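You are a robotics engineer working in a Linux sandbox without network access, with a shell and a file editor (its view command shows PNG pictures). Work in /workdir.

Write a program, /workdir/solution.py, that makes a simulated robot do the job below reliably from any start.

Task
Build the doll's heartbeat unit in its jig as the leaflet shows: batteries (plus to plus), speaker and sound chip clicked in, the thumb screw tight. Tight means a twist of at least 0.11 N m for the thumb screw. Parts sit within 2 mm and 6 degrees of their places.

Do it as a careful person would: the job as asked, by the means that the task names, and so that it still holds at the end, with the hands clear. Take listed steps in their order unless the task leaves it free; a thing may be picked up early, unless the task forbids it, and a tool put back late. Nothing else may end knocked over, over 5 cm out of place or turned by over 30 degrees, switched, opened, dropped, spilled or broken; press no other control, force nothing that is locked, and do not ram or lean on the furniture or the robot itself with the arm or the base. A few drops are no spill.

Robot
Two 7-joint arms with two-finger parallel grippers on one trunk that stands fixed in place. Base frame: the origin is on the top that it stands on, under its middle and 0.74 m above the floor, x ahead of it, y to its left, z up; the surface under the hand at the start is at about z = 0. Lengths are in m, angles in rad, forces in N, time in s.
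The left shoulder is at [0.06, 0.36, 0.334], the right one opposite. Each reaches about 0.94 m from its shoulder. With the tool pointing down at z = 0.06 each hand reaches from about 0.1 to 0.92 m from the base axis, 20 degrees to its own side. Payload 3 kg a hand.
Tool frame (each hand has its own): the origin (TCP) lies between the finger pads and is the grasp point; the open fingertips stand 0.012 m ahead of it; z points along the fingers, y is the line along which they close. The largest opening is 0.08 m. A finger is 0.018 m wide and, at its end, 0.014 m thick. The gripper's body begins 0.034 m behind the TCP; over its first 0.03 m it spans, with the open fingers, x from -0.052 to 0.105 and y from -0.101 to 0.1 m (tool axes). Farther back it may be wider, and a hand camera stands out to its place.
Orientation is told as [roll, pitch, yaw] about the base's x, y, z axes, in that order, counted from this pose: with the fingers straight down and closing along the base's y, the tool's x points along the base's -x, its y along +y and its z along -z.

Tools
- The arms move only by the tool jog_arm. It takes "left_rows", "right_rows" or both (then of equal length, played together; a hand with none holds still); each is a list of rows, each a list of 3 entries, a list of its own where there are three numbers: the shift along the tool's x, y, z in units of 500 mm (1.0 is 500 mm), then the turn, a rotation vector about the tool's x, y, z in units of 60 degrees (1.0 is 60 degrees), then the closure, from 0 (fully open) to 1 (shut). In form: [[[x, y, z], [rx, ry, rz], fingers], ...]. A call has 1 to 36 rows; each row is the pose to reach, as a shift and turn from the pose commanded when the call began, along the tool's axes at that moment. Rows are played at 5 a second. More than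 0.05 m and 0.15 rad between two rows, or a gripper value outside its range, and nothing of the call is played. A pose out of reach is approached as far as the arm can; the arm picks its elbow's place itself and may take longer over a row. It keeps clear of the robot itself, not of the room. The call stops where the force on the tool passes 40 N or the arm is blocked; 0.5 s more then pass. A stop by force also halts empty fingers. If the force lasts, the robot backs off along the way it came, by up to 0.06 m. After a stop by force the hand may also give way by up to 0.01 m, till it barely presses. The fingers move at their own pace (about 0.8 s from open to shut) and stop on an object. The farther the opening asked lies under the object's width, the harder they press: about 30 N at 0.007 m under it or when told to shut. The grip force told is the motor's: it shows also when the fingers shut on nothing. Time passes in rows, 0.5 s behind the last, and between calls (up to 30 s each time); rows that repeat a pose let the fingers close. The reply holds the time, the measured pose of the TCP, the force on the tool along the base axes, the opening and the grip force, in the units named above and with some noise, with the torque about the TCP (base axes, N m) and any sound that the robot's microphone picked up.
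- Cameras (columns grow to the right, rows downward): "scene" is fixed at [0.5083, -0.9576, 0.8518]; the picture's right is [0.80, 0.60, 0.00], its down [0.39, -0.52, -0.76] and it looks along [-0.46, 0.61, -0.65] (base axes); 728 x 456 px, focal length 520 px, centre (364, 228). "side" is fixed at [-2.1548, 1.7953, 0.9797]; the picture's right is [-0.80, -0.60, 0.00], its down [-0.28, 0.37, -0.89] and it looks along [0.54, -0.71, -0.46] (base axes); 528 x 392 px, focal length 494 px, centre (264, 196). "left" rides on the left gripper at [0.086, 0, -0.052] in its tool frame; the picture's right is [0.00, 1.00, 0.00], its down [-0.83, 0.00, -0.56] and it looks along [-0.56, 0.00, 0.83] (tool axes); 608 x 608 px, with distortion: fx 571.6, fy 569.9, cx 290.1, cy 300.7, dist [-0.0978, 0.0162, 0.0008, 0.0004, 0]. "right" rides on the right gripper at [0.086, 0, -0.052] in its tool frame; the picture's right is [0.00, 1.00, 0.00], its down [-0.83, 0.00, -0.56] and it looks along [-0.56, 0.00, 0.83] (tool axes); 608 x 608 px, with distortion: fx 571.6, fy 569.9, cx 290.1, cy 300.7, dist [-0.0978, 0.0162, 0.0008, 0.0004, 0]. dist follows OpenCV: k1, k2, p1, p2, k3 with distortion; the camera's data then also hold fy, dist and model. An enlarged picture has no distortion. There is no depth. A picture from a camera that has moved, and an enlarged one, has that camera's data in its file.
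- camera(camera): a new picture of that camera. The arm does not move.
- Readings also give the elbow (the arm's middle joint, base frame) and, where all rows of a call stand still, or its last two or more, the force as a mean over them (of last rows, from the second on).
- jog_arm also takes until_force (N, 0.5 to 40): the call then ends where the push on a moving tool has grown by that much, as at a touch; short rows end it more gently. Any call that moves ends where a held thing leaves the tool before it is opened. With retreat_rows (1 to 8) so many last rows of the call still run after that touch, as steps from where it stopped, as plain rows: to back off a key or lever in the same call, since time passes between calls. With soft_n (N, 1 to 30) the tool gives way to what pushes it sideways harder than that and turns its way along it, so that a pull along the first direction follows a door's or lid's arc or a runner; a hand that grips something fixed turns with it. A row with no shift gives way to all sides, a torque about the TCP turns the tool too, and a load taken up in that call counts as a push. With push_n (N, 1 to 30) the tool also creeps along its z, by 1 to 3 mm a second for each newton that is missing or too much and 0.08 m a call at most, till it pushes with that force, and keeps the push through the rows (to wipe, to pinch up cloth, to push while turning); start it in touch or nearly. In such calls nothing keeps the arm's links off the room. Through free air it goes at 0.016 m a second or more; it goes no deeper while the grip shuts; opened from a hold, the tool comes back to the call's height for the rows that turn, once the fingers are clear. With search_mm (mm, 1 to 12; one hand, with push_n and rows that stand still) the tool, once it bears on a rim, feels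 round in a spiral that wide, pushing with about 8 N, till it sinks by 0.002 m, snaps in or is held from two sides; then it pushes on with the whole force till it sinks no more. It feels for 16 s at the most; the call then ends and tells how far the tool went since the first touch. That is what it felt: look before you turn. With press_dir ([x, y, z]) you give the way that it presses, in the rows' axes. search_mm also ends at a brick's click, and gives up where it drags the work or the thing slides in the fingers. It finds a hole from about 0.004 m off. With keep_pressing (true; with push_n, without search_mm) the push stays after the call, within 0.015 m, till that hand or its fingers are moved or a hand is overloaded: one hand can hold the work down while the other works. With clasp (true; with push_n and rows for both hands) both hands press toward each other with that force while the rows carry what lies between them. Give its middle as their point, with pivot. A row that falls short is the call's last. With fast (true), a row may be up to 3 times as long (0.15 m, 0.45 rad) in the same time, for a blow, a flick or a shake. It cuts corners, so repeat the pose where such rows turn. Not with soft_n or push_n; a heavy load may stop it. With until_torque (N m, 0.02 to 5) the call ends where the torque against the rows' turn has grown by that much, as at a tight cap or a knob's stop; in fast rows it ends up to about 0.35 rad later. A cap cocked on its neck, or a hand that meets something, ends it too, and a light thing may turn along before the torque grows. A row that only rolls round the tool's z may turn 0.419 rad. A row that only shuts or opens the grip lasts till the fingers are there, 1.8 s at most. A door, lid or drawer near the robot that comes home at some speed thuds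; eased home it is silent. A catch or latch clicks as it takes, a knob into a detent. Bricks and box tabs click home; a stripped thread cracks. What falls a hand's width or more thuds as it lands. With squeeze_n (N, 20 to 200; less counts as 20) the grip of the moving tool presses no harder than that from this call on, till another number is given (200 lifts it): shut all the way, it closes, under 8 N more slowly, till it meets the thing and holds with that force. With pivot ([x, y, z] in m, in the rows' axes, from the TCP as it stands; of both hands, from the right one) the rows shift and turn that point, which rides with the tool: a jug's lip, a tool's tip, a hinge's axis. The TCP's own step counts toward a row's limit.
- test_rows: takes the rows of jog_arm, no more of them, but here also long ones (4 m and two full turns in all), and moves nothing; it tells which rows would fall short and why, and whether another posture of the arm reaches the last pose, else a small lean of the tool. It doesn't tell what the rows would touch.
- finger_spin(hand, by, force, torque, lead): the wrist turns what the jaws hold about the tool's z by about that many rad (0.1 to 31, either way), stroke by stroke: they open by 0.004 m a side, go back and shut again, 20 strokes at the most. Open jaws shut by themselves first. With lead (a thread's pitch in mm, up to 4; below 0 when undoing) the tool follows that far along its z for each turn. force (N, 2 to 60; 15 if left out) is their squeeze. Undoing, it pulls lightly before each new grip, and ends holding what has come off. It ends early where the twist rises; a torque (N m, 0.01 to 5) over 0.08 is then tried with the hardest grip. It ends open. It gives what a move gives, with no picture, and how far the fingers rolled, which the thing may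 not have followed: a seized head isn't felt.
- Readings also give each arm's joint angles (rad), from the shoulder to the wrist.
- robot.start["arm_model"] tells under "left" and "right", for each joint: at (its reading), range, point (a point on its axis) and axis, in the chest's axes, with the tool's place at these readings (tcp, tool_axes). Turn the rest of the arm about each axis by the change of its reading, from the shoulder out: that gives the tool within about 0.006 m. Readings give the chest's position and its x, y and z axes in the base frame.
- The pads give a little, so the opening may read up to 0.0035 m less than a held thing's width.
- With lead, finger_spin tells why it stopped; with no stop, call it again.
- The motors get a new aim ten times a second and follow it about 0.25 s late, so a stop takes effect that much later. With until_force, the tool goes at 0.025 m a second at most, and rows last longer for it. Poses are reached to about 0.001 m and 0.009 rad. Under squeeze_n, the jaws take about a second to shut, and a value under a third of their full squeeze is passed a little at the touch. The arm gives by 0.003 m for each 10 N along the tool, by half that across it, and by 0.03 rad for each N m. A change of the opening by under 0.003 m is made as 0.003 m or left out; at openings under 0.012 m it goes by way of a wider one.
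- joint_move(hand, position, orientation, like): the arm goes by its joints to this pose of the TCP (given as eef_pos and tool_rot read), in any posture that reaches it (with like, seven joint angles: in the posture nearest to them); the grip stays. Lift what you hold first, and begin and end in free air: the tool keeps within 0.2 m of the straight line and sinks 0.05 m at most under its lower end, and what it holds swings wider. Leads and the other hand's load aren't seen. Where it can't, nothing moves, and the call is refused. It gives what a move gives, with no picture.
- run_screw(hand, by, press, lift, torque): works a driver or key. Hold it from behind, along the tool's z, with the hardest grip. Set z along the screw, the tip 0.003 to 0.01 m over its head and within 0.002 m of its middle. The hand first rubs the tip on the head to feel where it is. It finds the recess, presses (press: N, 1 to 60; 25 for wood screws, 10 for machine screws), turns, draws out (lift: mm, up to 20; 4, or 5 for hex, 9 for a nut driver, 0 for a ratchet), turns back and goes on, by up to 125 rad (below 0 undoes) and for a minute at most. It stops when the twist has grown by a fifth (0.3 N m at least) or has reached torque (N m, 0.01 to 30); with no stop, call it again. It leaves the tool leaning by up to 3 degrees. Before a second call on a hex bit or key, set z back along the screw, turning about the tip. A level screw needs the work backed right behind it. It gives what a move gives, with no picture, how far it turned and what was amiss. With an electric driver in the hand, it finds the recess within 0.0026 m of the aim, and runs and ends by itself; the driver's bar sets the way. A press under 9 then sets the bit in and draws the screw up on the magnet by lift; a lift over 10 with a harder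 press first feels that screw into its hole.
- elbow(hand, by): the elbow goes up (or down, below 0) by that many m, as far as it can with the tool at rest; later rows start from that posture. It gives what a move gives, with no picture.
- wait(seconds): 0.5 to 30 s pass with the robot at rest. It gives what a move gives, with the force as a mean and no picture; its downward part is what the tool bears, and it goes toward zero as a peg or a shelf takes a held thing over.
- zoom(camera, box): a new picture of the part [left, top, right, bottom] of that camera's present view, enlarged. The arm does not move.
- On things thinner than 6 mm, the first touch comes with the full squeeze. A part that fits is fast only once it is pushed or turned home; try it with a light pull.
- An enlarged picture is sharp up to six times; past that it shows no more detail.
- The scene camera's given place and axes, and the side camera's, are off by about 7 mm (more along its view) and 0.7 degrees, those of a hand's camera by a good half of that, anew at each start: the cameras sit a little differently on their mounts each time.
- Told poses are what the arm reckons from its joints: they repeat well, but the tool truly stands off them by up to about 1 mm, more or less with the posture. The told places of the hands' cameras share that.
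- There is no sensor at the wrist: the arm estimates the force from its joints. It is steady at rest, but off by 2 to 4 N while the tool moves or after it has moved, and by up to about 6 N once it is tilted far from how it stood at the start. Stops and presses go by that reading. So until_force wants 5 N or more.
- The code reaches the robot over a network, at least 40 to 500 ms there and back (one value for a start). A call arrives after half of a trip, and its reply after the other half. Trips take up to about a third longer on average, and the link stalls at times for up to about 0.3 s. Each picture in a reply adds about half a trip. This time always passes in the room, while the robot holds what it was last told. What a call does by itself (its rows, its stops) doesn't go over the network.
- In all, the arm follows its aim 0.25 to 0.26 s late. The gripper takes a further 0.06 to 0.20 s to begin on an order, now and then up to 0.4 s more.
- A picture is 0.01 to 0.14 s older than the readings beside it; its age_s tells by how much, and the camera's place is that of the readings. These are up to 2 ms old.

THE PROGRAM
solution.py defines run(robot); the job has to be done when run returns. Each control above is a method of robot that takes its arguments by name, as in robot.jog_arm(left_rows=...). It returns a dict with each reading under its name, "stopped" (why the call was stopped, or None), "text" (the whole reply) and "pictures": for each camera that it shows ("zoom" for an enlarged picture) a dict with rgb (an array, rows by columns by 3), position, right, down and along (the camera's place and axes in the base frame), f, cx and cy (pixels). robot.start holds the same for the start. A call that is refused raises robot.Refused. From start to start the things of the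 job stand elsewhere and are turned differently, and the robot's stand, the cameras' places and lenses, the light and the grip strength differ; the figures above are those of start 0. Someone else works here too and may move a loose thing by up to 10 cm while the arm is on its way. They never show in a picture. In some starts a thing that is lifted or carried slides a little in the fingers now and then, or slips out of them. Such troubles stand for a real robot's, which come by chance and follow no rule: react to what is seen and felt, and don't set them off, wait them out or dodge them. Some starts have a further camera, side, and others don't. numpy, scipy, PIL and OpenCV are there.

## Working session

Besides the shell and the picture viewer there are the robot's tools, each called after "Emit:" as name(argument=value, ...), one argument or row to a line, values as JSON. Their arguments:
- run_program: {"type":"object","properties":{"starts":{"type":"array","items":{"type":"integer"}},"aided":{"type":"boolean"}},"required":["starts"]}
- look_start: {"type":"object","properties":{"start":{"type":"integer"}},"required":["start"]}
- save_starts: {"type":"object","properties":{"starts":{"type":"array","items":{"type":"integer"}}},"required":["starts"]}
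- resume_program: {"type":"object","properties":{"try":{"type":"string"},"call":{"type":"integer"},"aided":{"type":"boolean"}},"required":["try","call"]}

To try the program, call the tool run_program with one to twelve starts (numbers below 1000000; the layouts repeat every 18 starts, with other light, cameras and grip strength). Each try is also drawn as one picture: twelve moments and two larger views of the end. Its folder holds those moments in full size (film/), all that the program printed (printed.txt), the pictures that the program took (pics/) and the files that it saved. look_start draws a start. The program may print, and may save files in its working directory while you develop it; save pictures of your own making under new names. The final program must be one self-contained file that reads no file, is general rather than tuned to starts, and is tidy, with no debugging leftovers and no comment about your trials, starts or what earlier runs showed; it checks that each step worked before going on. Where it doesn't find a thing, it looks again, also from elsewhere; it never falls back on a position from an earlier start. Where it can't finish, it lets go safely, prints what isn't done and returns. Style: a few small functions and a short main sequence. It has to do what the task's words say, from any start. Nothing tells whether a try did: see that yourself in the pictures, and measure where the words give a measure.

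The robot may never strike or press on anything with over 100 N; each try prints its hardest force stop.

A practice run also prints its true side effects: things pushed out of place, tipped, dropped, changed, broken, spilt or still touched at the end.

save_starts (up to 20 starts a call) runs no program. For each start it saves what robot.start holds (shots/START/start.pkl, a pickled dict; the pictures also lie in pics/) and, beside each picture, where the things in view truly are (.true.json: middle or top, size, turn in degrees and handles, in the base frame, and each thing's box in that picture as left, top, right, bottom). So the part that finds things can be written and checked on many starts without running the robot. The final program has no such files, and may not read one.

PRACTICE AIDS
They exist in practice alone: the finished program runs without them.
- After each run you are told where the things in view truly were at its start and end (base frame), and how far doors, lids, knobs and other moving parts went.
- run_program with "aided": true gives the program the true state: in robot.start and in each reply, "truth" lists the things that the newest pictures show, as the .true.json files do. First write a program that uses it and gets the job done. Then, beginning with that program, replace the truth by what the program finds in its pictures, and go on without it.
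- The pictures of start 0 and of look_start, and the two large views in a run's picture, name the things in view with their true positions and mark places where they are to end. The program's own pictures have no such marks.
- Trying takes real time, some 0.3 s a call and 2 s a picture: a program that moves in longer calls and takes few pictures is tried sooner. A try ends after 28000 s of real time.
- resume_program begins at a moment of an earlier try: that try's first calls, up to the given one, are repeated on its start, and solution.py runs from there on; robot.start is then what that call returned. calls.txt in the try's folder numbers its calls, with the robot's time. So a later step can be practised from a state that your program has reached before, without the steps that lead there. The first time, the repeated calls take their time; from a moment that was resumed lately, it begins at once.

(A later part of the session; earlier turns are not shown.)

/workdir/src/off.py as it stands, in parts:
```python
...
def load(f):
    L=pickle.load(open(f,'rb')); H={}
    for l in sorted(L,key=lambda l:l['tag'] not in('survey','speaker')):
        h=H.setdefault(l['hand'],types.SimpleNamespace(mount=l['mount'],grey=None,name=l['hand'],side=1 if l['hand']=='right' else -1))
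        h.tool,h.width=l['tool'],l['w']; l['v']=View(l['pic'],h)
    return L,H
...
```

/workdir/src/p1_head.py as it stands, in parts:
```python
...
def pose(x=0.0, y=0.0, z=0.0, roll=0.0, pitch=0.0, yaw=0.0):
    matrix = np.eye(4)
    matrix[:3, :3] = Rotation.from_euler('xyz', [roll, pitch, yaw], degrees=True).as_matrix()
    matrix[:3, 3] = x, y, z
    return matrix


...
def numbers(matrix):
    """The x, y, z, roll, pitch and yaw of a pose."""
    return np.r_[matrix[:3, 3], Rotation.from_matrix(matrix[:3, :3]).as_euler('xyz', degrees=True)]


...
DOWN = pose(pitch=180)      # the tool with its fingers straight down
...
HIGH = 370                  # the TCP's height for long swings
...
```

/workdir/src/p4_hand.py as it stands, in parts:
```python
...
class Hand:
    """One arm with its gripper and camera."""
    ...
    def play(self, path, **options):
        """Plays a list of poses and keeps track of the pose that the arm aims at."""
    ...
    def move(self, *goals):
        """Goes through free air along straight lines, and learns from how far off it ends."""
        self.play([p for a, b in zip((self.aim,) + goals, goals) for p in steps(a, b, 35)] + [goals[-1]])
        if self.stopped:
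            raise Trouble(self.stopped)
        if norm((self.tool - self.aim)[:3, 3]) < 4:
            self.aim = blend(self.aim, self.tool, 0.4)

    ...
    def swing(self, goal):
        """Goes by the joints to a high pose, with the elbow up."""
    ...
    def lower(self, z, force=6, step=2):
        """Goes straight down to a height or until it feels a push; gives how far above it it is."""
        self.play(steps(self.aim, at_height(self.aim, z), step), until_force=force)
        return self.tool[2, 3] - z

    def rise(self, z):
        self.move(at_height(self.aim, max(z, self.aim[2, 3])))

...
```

```bash
cd /workdir/runs; cat 020*/out.txt | grep EXP | grep -v ' 0s' | cut -c14-260 | sort -s -k1,2 | sed 's/the commanded pose.*//' | cut -c1-230; grep -h TROUBLE 020*/out.txt | cut -c1-170
```

```text
board A d -0.3 -1.1 gap 4.7 -> -0.3 OK tilt [-0.4 -0.1 -0.1] 8s stopped in row 2 (left hand): it sank and bears again, or is held from two sides; 
board A d -1.1 -1.1 gap 4.7 -> -0.2 OK tilt [-0.7  0.  -0. ] 8s stopped in row 2 (left hand): it sank and bears again, or is held from two sides; 
board A d -1.0 -0.8 gap 3.0 -> -0.4 OK tilt [-0.2  0.2 -0.1] 6s stopped in row 2 (left hand): it sank and bears again, or is held from two sides; 
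board A d -1.4 0.2 gap 4.2 -> -0.5 OK tilt [-0.2  0.3 -0.2] 6s stopped in row 2 (left hand): it sank and bears again, or is held from two sides; 
board A d 1.1 0.4 gap 4.2 -> -0.6 OK tilt [-0.1  0.4 -0. ] 10s stopped in row 2 (left hand): it sank and bears again, or is held from two sides; 
board A d 0.1 -1.5 gap 4.0 -> -0.5 OK tilt [ 0.  -1.3  0.1] 5s stopped in row 2 (right hand): it sank and bears again, or is held from two sides; 
board B d -1.1 0.5 gap 4.7 -> -0.5 OK tilt [-0.6  0.  -0. ] 9s 
board B d -0.2 -0.9 gap 4.4 -> -0.6 OK tilt [-0.1  0.5 -0.1] 9s 
board B d -0.5 -0.6 gap 4.2 -> -0.4 OK tilt [-0.7 -0.9 -0.1] 9s 
board B d 1.0 0.6 gap 4.5 -> -0.2 OK tilt [-0.5 -0.4 -0.1] 9s 
case A d 0.9 0.2 gap 3.6 -> 2.1 FAIL tilt [-0.2  0.1  0.2] 14s stopped in row 2 (right hand): it sank and bears again, or is held from two sides; 
case A d 0.5 1.3 gap 4.0 -> -0.1 OK tilt [-0.1 -1.1  0.1] 10s stopped in row 2 (right hand): it sank and bears again, or is held from two sides; 
case A d -1.2 -0.0 gap 4.4 -> 0.7 OK tilt [0.  0.3 0.5] 7s stopped in row 2 (right hand): it sank and bears again, or is held from two sides; 
case A d 0.4 1.3 gap 4.1 -> 0.0 OK tilt [ 0.   0.2 -0. ] 11s stopped in row 2 (left hand): it sank and bears again, or is held from two sides; 
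case A d 0.4 -0.8 gap 3.8 -> -0.2 OK tilt [-0.1 -1.4  0.1] 12s stopped in row 2 (left hand): it sank and bears again, or is held from two sides; 
case A d 0.5 1.0 gap 3.9 -> 0.1 OK tilt [ 0.2  0.4 -0.1] 8s stopped in row 2 (left hand): it sank and bears again, or is held from two sides; 
case A d -0.5 -1.1 gap 3.4 -> -1.3 OK tilt [-0.3 -3.8 -0.7] 16s stopped in row 2 (left hand): it sank and bears again, or is held from two sides; 
case A d 0.0 0.9 gap 4.8 -> 0.5 OK tilt [-0.5  1.2 -1. ] 15s stopped in row 2 (left hand): it sank and bears again, or is held from two sides; 
case A d -0.0 -0.0 gap 5.1 -> 1.5 OK tilt [-1.   3.2 -0.8] 11s stopped in row 2 (left hand): it sank and bears again, or is held from two sides; 
case A d 1.0 -0.6 gap 4.1 -> -0.3 OK tilt [0.1 0.  0.1] 10s stopped in row 2 (left hand): it sank and bears again, or is held from two sides; 
case A d -1.0 0.4 gap 3.1 -> 0.9 OK tilt [-0.4  3.7 -1. ] 7s stopped in row 2 (left hand): it sank and bears again, or is held from two sides; 
case A d 0.2 -1.0 gap 3.5 -> 0.3 OK tilt [-0.4 -3.8 -0.7] 17s None | 
case A d 0.0 -0.0 gap 2.7 -> 3.2 FAIL tilt [-0.5 -3.8 -0.4] 13s stopped in row 2 (left hand): the force on the tool passed its limit at 149 N (the readings are from after the stop); 
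case A d -0.2 0.9 gap 3.7 -> 2.4 FAIL tilt [ 0.1 -0.4  0. ] 17s None |  turn about the tool's z of: [2.443, -5.061] the right tool went since the first touch: [-0.0012, 0.001, -0.001] chest position: [-0.0, -0.0001, 0.334] chest a
case A d 0.8 1.0 gap 5.0 -> 3.7 FAIL tilt [-0.2 -1.8  0.2] 17s None | 
case A d 0.0 -0.0 gap 19.3 -> 19.3 FAIL tilt [-0.2  1.4  0. ] 17s None | 
case A d 0.8 0.7 gap 4.3 -> 2.1 FAIL tilt [ 0.  -0.4 -0. ] 7s stopped in row 2 (right hand): it sank and bears again, or is held from two sides; 
case A d -1.1 -0.7 gap 4.6 -> -0.0 OK tilt [ 0.1 -0.9 -0.2] 8s stopped in row 2 (right hand): it sank and bears again, or is held from two sides; 
case A d 0.4 1.1 gap 4.4 -> 2.3 FAIL tilt [-0.3 -0.9  0.4] 8s stopped in row 2 (right hand): it sank and bears again, or is held from two sides; 
case A d 0.0 0.0 gap 4.6 -> 0.5 OK tilt [-0.6 -1.4  0.7] 12s stopped in row 2 (right hand): it sank and bears again, or is held from two sides; 
case B d -1.0 0.4 gap 2.9 -> 0.0 OK tilt [-0.1 -3.4  0.5] 9s 
case B d 0.6 1.1 gap 3.7 -> 2.2 FAIL tilt [-0.1 -0.6 -0.1] 9s 
case B d -0.3 1.4 gap 4.4 -> 2.7 FAIL tilt [-0.3  0.1  0.3] 9s 
case B d 0.9 0.5 gap 4.0 -> 2.2 FAIL tilt [0.1 0.4 1.2] 9s 
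case B d 0.7 1.0 gap 3.8 -> 0.6 OK tilt [ 0.  -1.8 -0.4] 9s 
case B d -0.3 1.0 gap 4.2 -> 0.4 OK tilt [-0.1 -0.3 -0.4] 9s 
case B d 0.9 -0.7 gap 2.5 -> 1.9 FAIL tilt [ 0.  -0.5 -0.4] 8s 
case B d -1.5 -0.3 gap 4.2 -> 4.2 FAIL tilt [-0.1  0.4 -1.1] 3s 
case B d -0.5 1.0 gap 4.5 -> 2.7 FAIL tilt [0.3 1.2 0.3] 8s 
case B d -1.4 0.3 gap 4.0 -> 2.1 FAIL tilt [-0.1 -0.4  0.1] 9s 
case B d 1.4 -0.2 gap 3.9 -> 2.3 FAIL tilt [0.1 0.3 0.2] 9s 
case B d 1.1 -0.7 gap 4.0 -> 2.4 FAIL tilt [-0.6  0.6  0.2] 9s 
case B d -1.1 0.0 gap 4.3 -> 3.0 FAIL tilt [ 0.2 -0.8  0.1] 9s 
case B d -0.5 -0.7 gap 1.8 -> 0.1 OK tilt [ 0.4  2.9 -0.1] 8s 
case B d -0.7 -0.6 gap 15.3 -> 15.3 FAIL tilt [-0.  -2.9  0.2] 8s 
case B d -1.3 -0.0 gap 2.7 -> 0.9 OK tilt [-0.4 -2.8  0.6] 8s 
case B d 0.8 1.3 gap 4.4 -> 4.3 FAIL tilt [-0.  -0.6  0.6] 8s 
case B d 1.1 -0.8 gap 3.8 -> 3.1 FAIL tilt [-0.5 -0.9  0.9] 8s 
lid A d -0.6 0.9 gap 3.4 -> -0.6 OK tilt [-0.4  0.3  0.1] 9s stopped in row 2 (right hand): it sank and bears again, or is held from two sides; 
lid A d 1.2 -0.8 gap 4.9 -> 2.0 OK tilt [-0.5  0.2 -0. ] 10s stopped in row 2 (right hand): it sank and bears again, or is held from two sides; 
lid A d 1.1 0.2 gap 5.4 -> -0.6 OK tilt [ 0.7 -0.  -0.2] 5s stopped in row 2 (right hand): it sank and bears again, or is held from two sides; 
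lid A d 0.0 -0.0 gap 5.6 -> -0.5 OK tilt [ 0.5 -0.  -0.2] 4s stopped in row 2 (right hand): it sank and bears again, or is held from two sides; 
lid B d -0.1 -1.2 gap 5.8 -> 0.6 OK tilt [-1.   0.2 -0.1] 9s 
lid B d 1.0 -1.1 gap 5.2 -> 0.3 OK tilt [ 0.3 -0.1 -0.2] 9s 
sound chip A d -1.4 -0.2 gap 5.6 -> 1.8 OK tilt [ 0.1 -0.3  0. ] 17s None | 
sound chip B d -0.8 -0.9 gap 5.9 -> 2.2 OK tilt [0.  0.5 0. ] 9s 
sound chip B d 0.5 1.1 gap 6.0 -> 2.1 OK tilt [ 0.  -0.1 -0. ] 9s 
sound chip A d -0.2 -1.3 gap 5.8 -> 1.9 OK tilt [0.  0.3 0. ] 10s stopped in row 2 (left hand): it sank and bears again, or is held from two sides; 
sound chip B d 0.7 1.2 gap 5.7 -> 2.1 OK tilt [0. 0. 0.] 9s 
sound chip A d -0.0 0.0 gap 5.8 -> 1.9 OK tilt [ 0.2 -0.7 -0. ] 17s None | 
sound chip A d 0.3 1.3 gap 5.5 -> 0.4 OK tilt [-0.2 -0.1 -0. ] 6s stopped in row 2 (right hand): it sank and bears again, or is held from two sides; 
sound chip B d 1.5 0.5 gap 5.8 -> 5.8 FAIL tilt [0.  0.2 0. ] 9s 
sound chip B d -0.4 -0.9 gap 5.7 -> 2.0 OK tilt [0.  0.1 0. ] 9s 
sound chip A d 1.4 -0.1 gap 5.5 -> 1.8 OK tilt [ 0.2 -0.1  0. ] 9s stopped in row 2 (left hand): it sank and bears again, or is held from two sides; 
sound chip B d -1.6 -0.1 gap 5.7 -> 2.1 OK tilt [0.  0.2 0. ] 9s 
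sound chip A d 0.0 -0.0 gap 5.8 -> 1.7 OK tilt [ 0. -0. -0.] 17s None | 
sound chip A d -0.3 1.3 gap 5.2 -> 1.1 OK tilt [ 0.2 -0.1  0. ] 10s stopped in row 2 (right hand): it sank and bears again, or is held from two sides; 
sound chip B d 1.5 0.4 gap 4.2 -> 1.4 OK tilt [ 0.4 -0.3  0. ] 9s 
sound chip B d -0.6 1.0 gap 5.0 -> 4.9 FAIL tilt [ 0.3 -0.2  0. ] 8s 
speaker A d 1.2 0.8 gap 5.5 -> 2.7 OK tilt [ 0.1  5.  -0. ] 17s None | 
speaker A d -1.1 -0.2 gap 8.9 -> 6.4 FAIL tilt [-0.4  1.9  0. ] 17s None | 
speaker A d 0.0 0.0 gap 6.5 -> 6.4 FAIL tilt [-0.3  1.3  0. ] 17s None | 
speaker A d -0.5 -1.0 gap 4.7 -> 2.5 OK tilt [-0.2  0.1  0. ] 6s stopped in row 2 (left hand): it sank and bears again, or is held from two sides; 
speaker A d 1.0 -1.0 gap 5.9 -> 2.1 OK tilt [-0.2 -2.9 -0. ] 17s None | 
speaker A d -0.9 0.6 gap 4.9 -> 2.1 OK tilt [-0.  -2.5 -0. ] 6s stopped in row 2 (left hand): it sank and bears again, or is held from two sides; 
speaker A d -0.9 -0.3 gap 4.8 -> 2.0 OK tilt [-0.   6.3  0. ] 17s None | 
speaker A d 1.0 -1.1 gap 5.6 -> 2.0 OK tilt [-0.1  0.1  0. ] 17s None | 
speaker A d 0.0 0.0 gap 4.8 -> 2.3 OK tilt [ 0.1  5.2 -0. ] 17s None | 
speaker B d 0.2 -1.3 gap 6.2 -> 2.8 OK tilt [-0.2  0.2  0. ] 9s 
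speaker B d -0.7 0.4 gap 5.2 -> 5.2 FAIL tilt [-0.3  1.9  0. ] 9s 
speaker B d 0.7 1.1 gap 6.5 -> 6.4 FAIL tilt [-0.   4.5  0. ] 9s 
speaker B d -1.1 1.0 gap 5.8 -> 2.0 OK tilt [-0.1  0.3  0. ] 9s 
speaker B d 1.2 0.2 gap 4.3 -> 2.6 OK tilt [-0.2  0.1  0. ] 9s 
speaker B d -0.3 1.5 gap 5.8 -> 2.3 OK tilt [ 0.1 -3.1  0. ] 9s 
speaker B d -1.3 0.5 gap 4.6 -> 2.1 OK tilt [-0.1  1.9  0. ] 9s 
speaker B d -1.2 0.0 gap 4.8 -> 2.1 OK tilt [ 0.   3.7 -0. ] 9s 
  87  42 TROUBLE in measure the case is not where it should be (408 135 0-28 y18 t0)
1013 430 TROUBLE in put the speaker does not go into its seat (290 -84 25-40 y-17 t1)
1042 445 TROUBLE in measure the speaker is not where it should be (294 -82 22-36 y-13 t0)
1068 459 TROUBLE in measure the speaker is not where it should be (294 -82 22-36 y-13 t0)
1094 473 TROUBLE in measure the speaker is not where it should be (294 -82 22-36 y-13 t0)
1119 487 TROUBLE in measure the speaker is not where it should be (294 -82 22-36 y-13 t0)
1145 501 TROUBLE in measure the speaker is not where it should be (294 -82 22-36 y-13 t0)
1154 507 TROUBLE in build_in the speaker would not go in (294 -82 22-36 y-13 t0)
 907 366 TROUBLE in measure the case is not where it should be (290 -60 8-36 y0 t0)
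 928 378 TROUBLE in measure the case is not where it should be (290 -60 8-36 y0 t0)
 948 390 TROUBLE in measure the case is not where it should be (290 -60 8-36 y0 t0)
 968 402 TROUBLE in measure the case is not where it should be (290 -60 8-36 y0 t0)
 988 414 TROUBLE in measure the case is not where it should be (290 -60 8-36 y0 t0)
1008 426 TROUBLE in measure the case is not where it should be (290 -60 8-36 y0 t0)
1016 432 TROUBLE in build_in the lid would not go in (291 -60 12-40 y0 t0)
 371 163 TROUBLE in move stopped in row 4 (left hand): the held thing left the tool; the commanded pose is now the measured one
 628 291 TROUBLE in measure the speaker is not where it should be (222 -195 0-14 y-17 t0)
 819 365 TROUBLE in measure the lid is not where it should be (236 155 0-28 y13 t0)
 228  85 TROUBLE in measure the case is not where it should be (343 -210 49-85 y-7 t6)
 408 147 TROUBLE in measure the case is not where it should be (339 -210 32-60 y23 t0)
 660 257 TROUBLE in move stopped in row 5 (right hand): the force on the tool passed its limit at 50 N (the readings are from after the stop); the commanded pose is now t
 695 276 TROUBLE in take the fingers do not get round the second battery (365 -420 6-20 y9 t0) (352 -177 12-26 y0 t0)
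 727 295 TROUBLE in take the fingers do not get round the second battery (365 -420 6-20 y9 t0) (352 -177 12-26 y0 t0)
 759 314 TROUBLE in take the fingers do not get round the second battery (365 -420 6-20 y9 t0) (352 -177 12-26 y0 t0)
 794 333 TROUBLE in take the fingers do not get round the second battery (365 -420 6-20 y9 t0) (352 -177 12-26 y0 t0)
 827 352 TROUBLE in take the fingers do not get round the second battery (365 -420 6-20 y9 t0) (352 -177 12-26 y0 t0)
 836 358 TROUBLE in build_in the second battery would not go in (365 -420 6-20 y9 t0) (352 -177 12-26 y0 t0)
```

```bash
cd /workdir/runs; grep -n -B7 -A6 '149 N' 020_start9/out.txt | head -16 | cut -c1-190; echo; grep -B6 -A3 'limit at 50' 020_start9/out.txt | head -12| cut -c1-200; echo; grep -v EXP 020_start39/out.txt | tail -14 | cut -c1-220; grep -h 'limit at' 020_start*/out.txt | grep STOP | cut -c1-140
```

```text
32- 188  74 measure case [ 341.3 -209.2 47.9 -0.3 0.7 0.4] d[ 0.1 -0.2 3.6 -0.6 0.6 0.2] L 0.51 (342 -210 47-77 y0 t1)
33- 189  75 move off [-0.1  1.2 -1.9]
34- 195  76 lower 5.5 () at [ 342.1 -210. 37.9 -0.3 0.2 -179.7] touch e[ 0.1 -0.3]
35- 204  78 lower 3.9 () at [ 342.4 -210. 36.3 0. -0.2 179.9] touch e[ 0.4 -0.3]
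36- 204  78 EXP case B d 1.1 -0.7 gap 4.0 -> 2.4 FAIL tilt [-0.6  0.6  0.2] 9s 
37- 206  80 measure case [ 339.9 -209.3 49.2 -0.5 -3.6 -0.5] d[ 0.2 -0.2 1.1 -0.5 -3.8 -0.4] L 0.53 (341 -209 48-80 y-2 t4)
38- 213  82 lower 4.2 () at [ 341.2 -209.2 37.5 -0.6 0.1 -179.9] touch e[0.2 0.3]
39: 226  83    STOP jog_arm stopped in row 2 (left hand): the force on the tool passed its limit at 149 N (the readings are from after the stop); the commanded pose is now the measured one
40: 226  83 EXP case A d 0.0 -0.0 gap 2.7 -> 3.2 FAIL tilt [-0.5 -3.8 -0.4] 13s stopped in row 2 (left hand): the force on the tool passed its limit at 149 N (the readings are from after the
41- 228  85 TROUBLE in measure the case is not where it should be (343 -210 49-85 y-7 t6)
42- 245  94 find case [ 343.4 -207.8 11.6 0.  0. -8.7] (344 -207 12-40 y-9 t0)
43- 250  96 choose ---- case right [ 343.4 -207.8 11.6 0.  0. -8.7] [ 0. 0. 28. 0. -0. 0.]
44- 257 100 measure jig [ 339.9 -210. -0.1 -0. -0. -0. ] d[-0.3 -0.5 0.1 -0. -0. -0.2] L 0.39 0.43 
45- 261 102 measure case [ 343.4 -207. 12.1 1.  0.3 -8.7] d[-0. 0.8 0.6 1. 0.3 0. ] L 0.90 (344 -207 12-40 y-9 t0)
46- 266 105 measure case [ 343.4 -207.3 11.8 -0.1 0.2 -8.7] d[ 0.1 -0.3 -0.3 -1. -0.1 -0.1] L 0.85 0.87 (344 -207 12-40 y-9 t0)
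47- 270 107 lower 0.4 () at [ 343.8 -207.5 40.2 -0.1 0.3 -8.7]  e[ 0.2 -0.2]

 648 250 move off [  35.4 -240.9   -0. ]
 648 251 measure second battery [ 362.5 -418.2 50.2 0.8 -0.1 0.1] d[-0.1 -0.4 2.2 0.5 -0.1 0.1] L 0.70 (363 -418 50-64 y0 t0) (352 -177 12-26 y0 t0)
 648 251 check_hold slid -0.2 w 49.1
 650 252 move off [  35.7 -241.3   -0.3]
 655 253 lower 2.1 () at [ 359.5 -418.5 26.4 0.3 0. -0. ] touch e[  35.3 -241.5]
 657 255 move off [  35.6 -241.3  -23. ]
 660 257    STOP jog_arm stopped in row 5 (right hand): the force on the tool passed its limit at 50 N (the readings are from after the stop); the commanded pose is now the measured one
 660 257 TROUBLE in move stopped in row 5 (right hand): the force on the tool passed its limit at 50 N (the readings are from after the stop); the commanded pose is now the measured one
 662 259 move off [ -0.1   0.1 -21.2]
 665 260 move off [ -0.2   0.  -21.5]
 671 263 find second battery [ 364.9 -421.3 3.9 0.  0.  9.3] (365 -420 6-20 y9 t0) (352 -177 12-26 y0 t0)

 799 355 move off [-0.5  1.1 -0.9]
 806 359 measure board [290.4 -92.9 19.4 -0. 0. 1. ] d[ 0.1 1. 0.9 -0. 0. 0.7] L 0.79 0.77 (290 -93 19-26 y1 t0)
 806 359 measure speaker [292.4 -83.5 20.7 0.7 -0.4 1. ] d[ 0.1 -0.2 -0.3 0.7 -0.4 0. ] L 0.82 0.75 (292 -83 21-35 y-15 t0)
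 806 359 build_in DONE speaker
 806 359 find lid [ 501.9 -103.3 7.1 0.  0.  2.5] (236 155 0-28 y13 t0)
 806 359 choose ---- lid left [ 501.9 -103.3 7.1 0.  0.  2.5] [ 0. 0. 21. 0. -0. -90.]
 815 363 measure case [290.4 -59.5 7.9 0.1 0. 0.3] d[ 0.3 0.4 -0.1 0.1 0. 0. ] L 0.94 0.91 (290 -60 8-36 y0 t0)
 819 364 move off [0.7 0.6 2.9]
 819 365 TROUBLE in measure the lid is not where it should be (236 155 0-28 y13 t0)
 822 367 move off [0.4 0.4 2.8]
 824 368 move off [ 2.8 -1.5 -1.5]
 826 369    STOP joint_move stopped (left hand): the force on the tool passed its limit at 92 N (the readings are from after the stop); the commanded pose is now the measured one
 832 372 REFUSED joint_move it found no way there; nothing moved
 834 373 END cpu 42
 775 333    STOP jog_arm stopped in row 12 (right hand): the force on the tool passed its limit at 41 N (the readings are from after the sto
 158  66    STOP jog_arm stopped in row 5 (left hand): the force on the tool passed its limit at 40 N (the readings are from after the stop)
 826 369    STOP joint_move stopped (left hand): the force on the tool passed its limit at 92 N (the readings are from after the stop); the 
 226  83    STOP jog_arm stopped in row 2 (left hand): the force on the tool passed its limit at 149 N (the readings are from after the stop
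 660 257    STOP jog_arm stopped in row 5 (right hand): the force on the tool passed its limit at 50 N (the readings are from after the stop
 727 295    STOP jog_arm stopped in row 7 (right hand): the force on the tool passed its limit at 40 N (the readings are from after the stop
```

View /workdir/runs/020_start39/film.png

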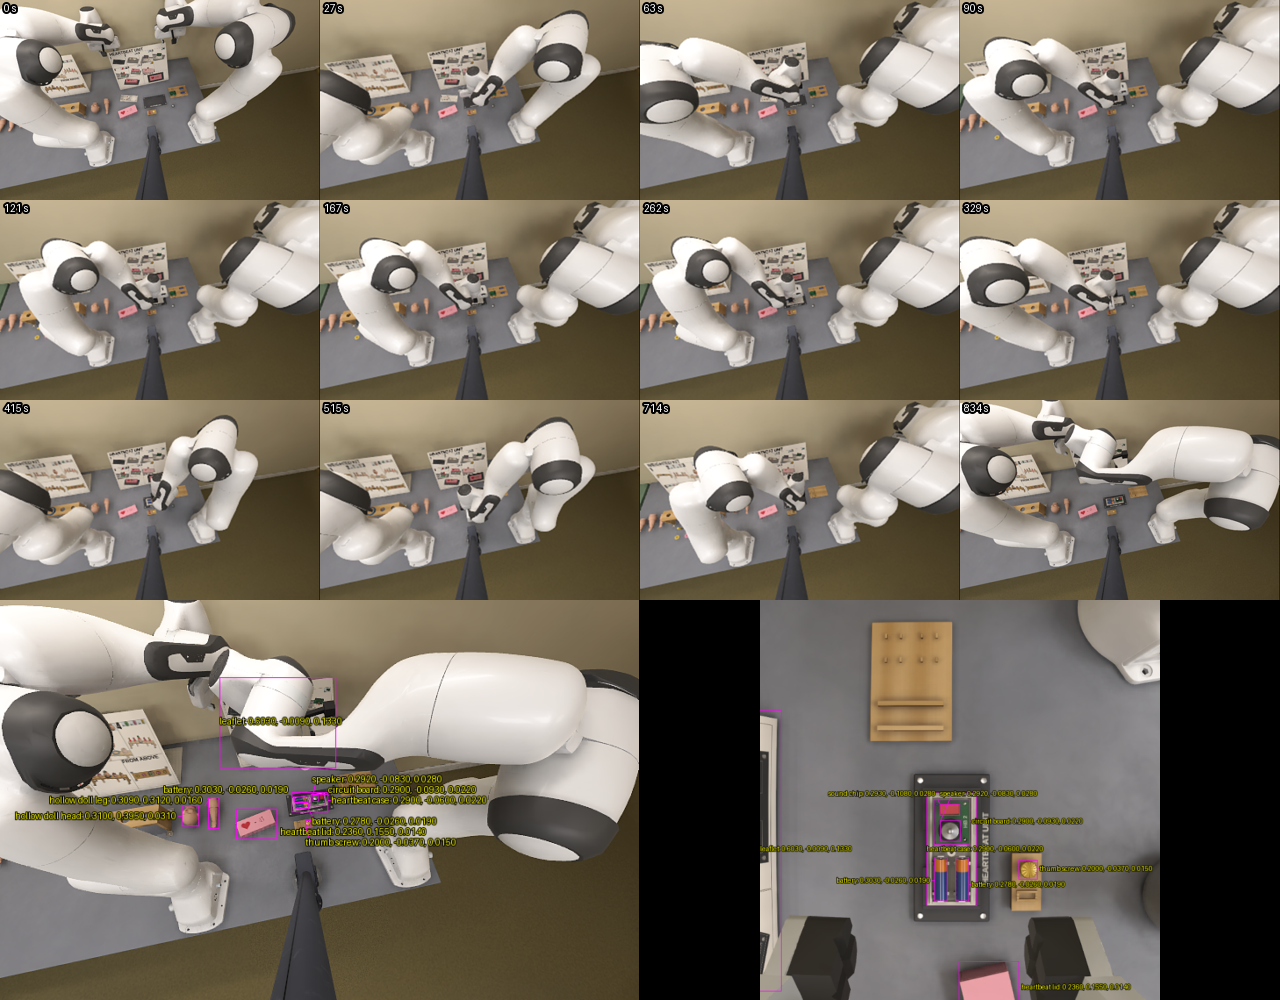

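```bash
cd /workdir
sed -n '/second battery/,$p' runs/020_start9/out.txt | head -14 | cut -c1-170; cd src; cat > e1.py <<'EOF'
import pickle
def settle(self, goal, mode):
    self.move(goal); errs=[]
    for k in range(12):
        error = np.r_[(self.tool - goal)[:2, 3], numbers(self.tool @ inv(goal))[5]]; errs.append(error)
        off = abs(error) > [0.17, 0.17, 0.15]
        if not off.any(): break
        if mode==0:
            hop = pose(2 * off[0], 2 * off[1]) @ goal @ pose(yaw=1.2 * off[2])
            self.play([hop, hop, goal, goal])
        elif mode==1:
            s=(-1)**k
            hop = pose(1.5*s * off[0], 1.5*s * off[1]) @ goal @ pose(yaw=1.5*s * off[2])
            self.play([hop, goal, goal])
        else:
            s=np.sign(error)*off*-1
            hop = pose(1.0*s[0], 1.0*s[1]) @ goal @ pose(yaw=-1.0*s[2])
            self.play([hop, goal, goal])
        e2=np.r_[(self.tool - goal)[:2, 3], numbers(self.tool @ inv(goal))[5]]*off*.25
        self.aim = pose(e2[0],e2[1]) @ self.aim @ pose(yaw=-e2[2])
    return errs
def run(robot):
    h=Hand(robot,'left'); h.rise(HIGH); r=Hand(robot,'right'); r.rise(HIGH); r.swing(r.rest)
    rs=np.random.default_rng(1); rec=[]
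    h.swing(pose(290,-60,200,yaw=-90)@DOWN)
    for k in range(42):
        g=pose(290+rs.uniform(-5,5),-60+rs.uniform(-5,5),70,yaw=rs.uniform(-1,1)-(90,180)[k//21])@DOWN
        h.move(pose(20,-30,30)@g@pose(yaw=10)); h.move(pose(z=20)@g); errs=settle(h,g,k%3); h.lower(65,step=1)
        rec.append((k%3,errs,np.r_[(h.tool - g)[:2, 3], numbers(h.tool @ inv(g))[5]]))
    pickle.dump(rec,open('e1.pkl','wb'))
EOF
cat p1_head.py p2_shapes.py p3_view.py p4_hand.py e1.py > ../solution.py
```

```text
 624 237 find second battery [ 369.3 -459.7 -4.6 0.  0. -0.5] (368 -455 6-20 y0 t0) (352 -177 12-26 y0 t0)
 624 237 choose ---- second battery right [ 369.3 -459.7 -4.6 0.  0. -0.5] [-2.5 0. 14. 0. -0. 0. ]
 632 241 measure case [ 339.6 -210.4 8.1 0.  0. -0. ] d[-0.6 -0.9 0.3 0. 0. -0.1] L 0.93 0.86 (340 -210 8-36 y0 t0)
 636 243 measure second battery [ 367.9 -452.7 2.8 0.1 0. -1.2] d[-1.4 7. 7.4 0.1 0. -0.7] L 0.77 (368 -455 6-20 y0 t0) (352 -177 12-26 y0 t0)
 642 246 measure second battery [ 367.8 -455.6 6.1 0.2 -0. -0.3] d[-0. -2.9 3.3 0.1 -0. 0.9] L 0.76 0.78 (368 -455 6-20 y0 t0) (352 -177 12-26 y0 t0)
 645 248 lower 0.1 () at [ 365. -455.7 20.2 0.4 -0.1 -0.4]  e[-0.1 -0.1]
 646 249 take w 49.1 [-0.4 0. 0. 0. 0. 0. ]
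 648 250 move off [  35.4 -240.9   -0. ]
 648 251 measure second battery [ 362.5 -418.2 50.2 0.8 -0.1 0.1] d[-0.1 -0.4 2.2 0.5 -0.1 0.1] L 0.70 (363 -418 50-64 y0 t0) (352 -177 12-26 y0 t0)
 648 251 check_hold slid -0.2 w 49.1
 650 252 move off [  35.7 -241.3   -0.3]
 655 253 lower 2.1 () at [ 359.5 -418.5 26.4 0.3 0. -0. ] touch e[  35.3 -241.5]
 657 255 move off [  35.6 -241.3  -23. ]
 660 257    STOP jog_arm stopped in row 5 (right hand): the force on the tool passed its limit at 50 N (the readings are from after the stop); the commanded pose is now t
```

Emit:
run_program(
  starts=[39],
  aided=true,
)

```text
start 39: the program ran to its end; ended at 414 s after 336 calls; force stops 0; side effects: none; picture: runs/021_start39/film.png
truly, at the start (base frame, m): heartbeat case middle [0.354, 0.141, 0.014], turned -103.0 degrees; circuit board middle [0.326, -0.217, 0.018], turned -88.0 degrees; heartbeat lid middle [0.236, 0.155, 0.014], turned -77.0 degrees; battery middle [0.318, -0.305, 0.013], turned -90.0 degrees; battery middle [0.362, -0.305, 0.013], turned -90.0 degrees; speaker middle [0.222, -0.195, 0.007], turned -107.0 degrees; sound chip middle [0.2, -0.004, 0.019], turned -90.0 degrees; thumb screw middle [0.2, -0.037, 0.015], turned -90.0 degrees; leaflet middle [0.554, 0.0, 0.133], turned -86.0 degrees; hollow doll leg middle [0.309, 0.312, 0.016], turned -90.0 degrees; hollow doll head middle [0.31, 0.395, 0.031], turned -90.0 degrees
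truly, at the end (base frame, m): heartbeat case middle [0.354, 0.141, 0.014], turned -103.0 degrees; circuit board middle [0.326, -0.217, 0.018], turned -88.0 degrees; heartbeat lid middle [0.236, 0.155, 0.014], turned -77.0 degrees; battery middle [0.318, -0.305, 0.013], turned -90.0 degrees; battery middle [0.362, -0.305, 0.013], turned -90.0 degrees; speaker middle [0.222, -0.195, 0.007], turned -107.0 degrees; sound chip middle [0.2, -0.004, 0.019], turned -90.0 degrees; thumb screw middle [0.2, -0.037, 0.015], turned -90.0 degrees; leaflet middle [0.554, 0.0, 0.133], turned -86.0 degrees; hollow doll leg middle [0.309, 0.312, 0.016], turned -90.0 degrees
```

```bash
cd /workdir/runs; python - <<'EOF'
import pickle,glob,numpy as np
np.set_printoptions(precision=2,suppress=True,linewidth=200)
rec=pickle.load(open(sorted(glob.glob('*/e1.pkl'))[-1],'rb'))
for m in range(3):
    r=[x for x in rec if x[0]==m]; print(m,[len(x[1]) for x in r]); A=np.array([x[1][-1] for x in r]); B=np.array([x[2] for x in r])
    print(' first',np.sqrt((np.array([x[1][0] for x in r])**2).mean(0)),'settled',np.sqrt((A**2).mean(0)),'after',np.sqrt((B**2).mean(0)),'change mean',(B-A).mean(0),'max',abs(B-A).max(0))
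for x in rec[:6]: print(x[0],np.array(x[1]).T.tolist().__repr__()[:0],*np.array(x[1]).T)
EOF
```

```text
0 [7, 5, 2, 2, 2, 1, 9, 5, 8, 4, 9, 2, 3, 4]
 first [0.38 0.36 0.16] settled [0.11 0.08 0.08] after [0.25 0.3  0.11] change mean [ 0.09 -0.06 -0.  ] max [0.6  0.6  0.11]
1 [4, 5, 12, 8, 6, 7, 11, 3, 5, 4, 4, 9, 2, 5]
 first [0.41 0.31 0.12] settled [0.08 0.1  0.08] after [0.24 0.29 0.07] change mean [-0.07  0.07 -0.02] max [0.6  0.5  0.11]
2 [4, 3, 6, 3, 2, 4, 3, 1, 6, 2, 12, 1, 6, 4]
 first [0.31 0.26 0.13] settled [0.18 0.1  0.09] after [0.24 0.31 0.11] change mean [-0.1   0.09 -0.  ] max [0.9  0.7  0.11]
0  [-0.22  0.38  0.38 -0.22 -0.02 -0.02 -0.12] [ 0.4 -0.2 -0.1  0.3  0.3 -0.2 -0.1] [ 0.01 -0.1  -0.1  -0.1  -0.1  -0.1  -0.1 ]
1  [-0.09 -0.09  0.21  0.11] [-0.42 -0.32  0.08  0.08] [0.03 0.03 0.03 0.03]
2  [-0.48  0.72  0.22  0.12] [-0.09 -0.19  0.41 -0.09] [0. 0. 0. 0.]
0  [-0.18 -0.28  0.02 -0.08  0.02] [-0.34  0.36 -0.64  0.26  0.06] [-0.09 -0.09 -0.09 -0.09 -0.09]
1  [0. 0. 0. 0. 0.] [-0.38 -0.28 -0.28 -0.28 -0.08] [0.1 0.1 0.1 0.1 0.1]
2  [ 0.27 -0.43 -0.03] [0.16 0.26 0.06] [0.01 0.01 0.01]
```

```bash
cd /workdir/runs; sed -n '1,/DONE case/p' 020_start9/out.txt | egrep 'measure case|EXP|TROUBLE|STOP|take|choose' | cut -c1-150 | sed 's/ d\[.*\] L/ L/' | head -70; grep -h -A1 -B4 'left the tool' 020_start39/out.txt | cut -c1-150
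```

```text
  64  33 choose ---- case left [478.3 -10.8 -1.6 0. 0. 25.2] [ 0. 0. 28. 0. -0. 180.]
  79  39 measure case [477. -8.9 0.4 0.2 0. 25.4] L 0.93 (477 -10 0-28 y25 t0)
  84  42 measure case [477.1 -9.1 0.1 0. 0.1 25.4] L 0.93 0.80 (477 -10 0-28 y25 t0)
  89  45 take w 8.8 [-0.6 0. -0.2 0. 0. 0. ]
  92  47 measure case [ 341.5 -209.9 49.8 -0.2 -0.1 0.1] L 0.58 (341 -210 50-78 y0 t0)
  99  49    STOP jog_arm stopped in row 27 (left hand): the force on the tool changed by as much as was asked; the commanded pose now lies on the row'
 109  50    STOP jog_arm stopped in row 2 (left hand): it sank and bears again, or is held from two sides; the commanded pose is now the measured one
 109  50 EXP case A d 1.0 -0.6 gap 4.1 -> -0.3 OK tilt [0.1 0.  0.1] 10s stopped in row 2 (left hand): it sank and bears again, or is held from two si
 111  52 measure case [ 339. -208.8 50.4 -0.3 -0.4 0.1] L 0.57 (339 -209 50-79 y0 t1)
 126  56 EXP case B d -1.4 0.3 gap 4.0 -> 2.1 FAIL tilt [-0.1 -0.4  0.1] 9s 
 128  58 measure case [ 339.3 -209.1 50.7 -0.4 4. -1. ] L 0.57 (339 -210 48-80 y-2 t4)
 143  61    STOP jog_arm stopped in row 2 (left hand): it sank and bears again, or is held from two sides; the commanded pose is now the measured one
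 143  61 EXP case A d -1.0 0.4 gap 3.1 -> 0.9 OK tilt [-0.4  3.7 -1. ] 7s stopped in row 2 (left hand): it sank and bears again, or is held from two s
 145  63 measure case [ 341.1 -209.9 49.1 -0.2 0.2 -0. ] L 0.57 (341 -210 49-78 y0 t0)
 160  67 EXP case B d 1.4 -0.2 gap 3.9 -> 2.3 FAIL tilt [0.1 0.3 0.2] 9s 
 162  69 measure case [ 341. -210.9 49.4 -0.3 -3.6 -0.5] L 0.54 (342 -211 48-80 y-2 t4)
 186  72 EXP case A d 0.2 -1.0 gap 3.5 -> 0.3 OK tilt [-0.4 -3.8 -0.7] 17s None | 
 188  74 measure case [ 341.3 -209.2 47.9 -0.3 0.7 0.4] L 0.51 (342 -210 47-77 y0 t1)
 204  78 EXP case B d 1.1 -0.7 gap 4.0 -> 2.4 FAIL tilt [-0.6  0.6  0.2] 9s 
 206  80 measure case [ 339.9 -209.3 49.2 -0.5 -3.6 -0.5] L 0.53 (341 -209 48-80 y-2 t4)
 226  83    STOP jog_arm stopped in row 2 (left hand): the force on the tool passed its limit at 149 N (the readings are from after the stop); the com
 226  83 EXP case A d 0.0 -0.0 gap 2.7 -> 3.2 FAIL tilt [-0.5 -3.8 -0.4] 13s stopped in row 2 (left hand): the force on the tool passed its limit at 1
 228  85 TROUBLE in measure the case is not where it should be (343 -210 49-85 y-7 t6)
 250  96 choose ---- case right [ 343.4 -207.8 11.6 0.  0. -8.7] [ 0. 0. 28. 0. -0. 0.]
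 261 102 measure case [ 343.4 -207. 12.1 1.  0.3 -8.7] L 0.90 (344 -207 12-40 y-9 t0)
 266 105 measure case [ 343.4 -207.3 11.8 -0.1 0.2 -8.7] L 0.85 0.87 (344 -207 12-40 y-9 t0)
 271 108 take w 8.7 [0.3 0. 0.4 0. 0. 0. ]
 273 110 measure case [ 339.7 -208.8 50.6 0. -0.5 -0.1] L 0.74 (340 -209 50-79 y0 t0)
 297 113 EXP case A d -0.2 0.9 gap 3.7 -> 2.4 FAIL tilt [ 0.1 -0.4  0. ] 17s None |  turn about the tool's z of: [2.443, -5.061] the right tool went s
 299 115 measure case [ 337.2 -209.4 48. -0. -0.7 1.1] L 0.75 (338 -209 46-76 y2 t1)
 314 119 EXP case B d -1.1 0.0 gap 4.3 -> 3.0 FAIL tilt [ 0.2 -0.8  0.1] 9s 
 316 121 measure case [ 337.6 -210. 48.6 0.  3.9 0.4] L 0.64 (338 -210 47-79 y1 t4)
 323 123 EXP case A d -1.3 -0.2 gap 1.7 -> 1.7 OK tilt [0.2 3.7 0.2] 0s 
 324 125 measure case [ 338.9 -210.3 49.9 0.6 2.9 -0.3] L 0.65 (339 -210 48-81 y0 t4)
 340 129 EXP case B d -0.5 -0.7 gap 1.8 -> 0.1 OK tilt [ 0.4  2.9 -0.1] 8s 
 342 131 measure case [ 340.4 -209.8 49.4 -0.3 -1.9 0.1] L 0.53 (341 -210 48-77 y3 t0)
 366 134 EXP case A d 0.8 1.0 gap 5.0 -> 3.7 FAIL tilt [-0.2 -1.8  0.2] 17s None | 
 367 136 measure case [ 339.5 -210.3 58.9 -0.4 -3.  1.2] L 0.25 (340 -210 47-76 y24 t1)
 383 140 EXP case B d -0.7 -0.6 gap 15.3 -> 15.3 FAIL tilt [-0.  -2.9  0.2] 8s 
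 384 142 measure case [ 339.9 -209.6 53.7 -0.4 1.7 0.3] L 0.29 (340 -210 38-67 y23 t0)
 407 145 EXP case A d 0.0 -0.0 gap 19.3 -> 19.3 FAIL tilt [-0.2  1.4  0. ] 17s None | 
 408 147 TROUBLE in measure the case is not where it should be (339 -210 32-60 y23 t0)
 420 155 choose ---- case right [ 339.8 -211. 13.7 0.  0. 22.7] [ 0. 0. 28. 0. -0. 0.]
 433 161 measure case [ 339.2 -210.7 11.9 0.7 0.2 22.5] L 0.87 (340 -211 12-40 y22 t0)
 438 164 measure case [ 339.3 -210.9 11.7 -0.  0.1 22.4] L 0.85 0.90 (340 -211 12-40 y22 t0)
 442 167 take w 8.8 [-0.1 0. -0.3 0. 0. 0. ]
 444 169 measure case [ 340.8 -209.3 49.8 0. -0.3 0.1] L 0.77 (341 -209 50-78 y0 t0)
 458 172    STOP jog_arm stopped in row 2 (right hand): it sank and bears again, or is held from two sides; the commanded pose is now the measured one
 458 172 EXP case A d 0.8 0.7 gap 4.3 -> 2.1 FAIL tilt [ 0.  -0.4 -0. ] 7s stopped in row 2 (right hand): it sank and bears again, or is held from two
 460 174 measure case [ 339.1 -209.8 50.7 -0.4 -3.1 0.3] L 0.77 (339 -210 48-80 y1 t4)
 475 178 EXP case B d -1.3 -0.0 gap 2.7 -> 0.9 OK tilt [-0.4 -2.8  0.6] 8s 
 477 180 measure case [ 338.7 -210.1 50.2 0.3 -1. -0. ] L 0.76 (339 -210 49-79 y0 t1)
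 492 183    STOP jog_arm stopped in row 2 (right hand): it sank and bears again, or is held from two sides; the commanded pose is now the measured one
 492 183 EXP case A d -1.1 -0.7 gap 4.6 -> -0.0 OK tilt [ 0.1 -0.9 -0.2] 8s stopped in row 2 (right hand): it sank and bears again, or is held from tw
 493 185 measure case [ 340.4 -208.5 50.3 0.1 -0.4 0.5] L 0.76 (341 -209 50-79 y1 t0)
 509 189 EXP case B d 0.8 1.3 gap 4.4 -> 4.3 FAIL tilt [-0.  -0.6  0.6] 8s 
 510 191 measure case [ 340.2 -208.9 49.8 -0.1 -0.9 0.2] L 0.74 (340 -209 49-78 y1 t0)
 525 194    STOP jog_arm stopped in row 2 (right hand): it sank and bears again, or is held from two sides; the commanded pose is now the measured one
 525 194 EXP case A d 0.4 1.1 gap 4.4 -> 2.3 FAIL tilt [-0.3 -0.9  0.4] 8s stopped in row 2 (right hand): it sank and bears again, or is held from two
 527 196 measure case [ 341. -211.3 50.1 -0.3 -0.8 1. ] L 0.73 (341 -211 49-79 y1 t1)
 542 200 EXP case B d 1.1 -0.8 gap 3.8 -> 3.1 FAIL tilt [-0.5 -0.9  0.9] 8s 
 544 202 measure case [ 340.2 -209.5 50.5 -0.4 -1.4 0.8] L 0.75 (340 -209 49-80 y1 t1)
 562 205    STOP jog_arm stopped in row 2 (right hand): it sank and bears again, or is held from two sides; the commanded pose is now the measured one
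 562 205 EXP case A d 0.0 0.0 gap 4.6 -> 0.5 OK tilt [-0.6 -1.4  0.7] 12s stopped in row 2 (right hand): it sank and bears again, or is held from two 
 572 211 measure case [ 339.4 -210.3 7.8 0.2 0.  0. ] L 0.85 0.91 (340 -210 8-36 y0 t0)
 362 158 EXP board A d 0.9 -0.4 gap 0.0 -> 0.0 OK tilt [-0.3  0.3  0.3] 0s 
 364 160 measure board [290. -93.8 50.2 -0.4 0.2 0.5] d[-0. -0.1 2. -0.4 0.2 0.3] L 0.56 (290 -94 50-57 y0 t0)
 370 162 lower 1.5 () at [291.9 -85. 33.2 0.1 0.1 -89.9] touch e[-0.1  0.1]
 370 162 EXP board B d -0.2 0.9 gap -0.0 -> -0.0 OK tilt [-0.4  0.2  0.3] 0s 
 371 163    STOP jog_arm stopped in row 4 (left hand): the held thing left the tool; the commanded pose is now the measured one
 371 163 TROUBLE in move stopped in row 4 (left hand): the held thing left the tool; the commanded pose is now the measured one
 383 170 find board [289. -93.8 18.8 0. 0. 2. ] (290 -93 19-26 y0 t0)
```

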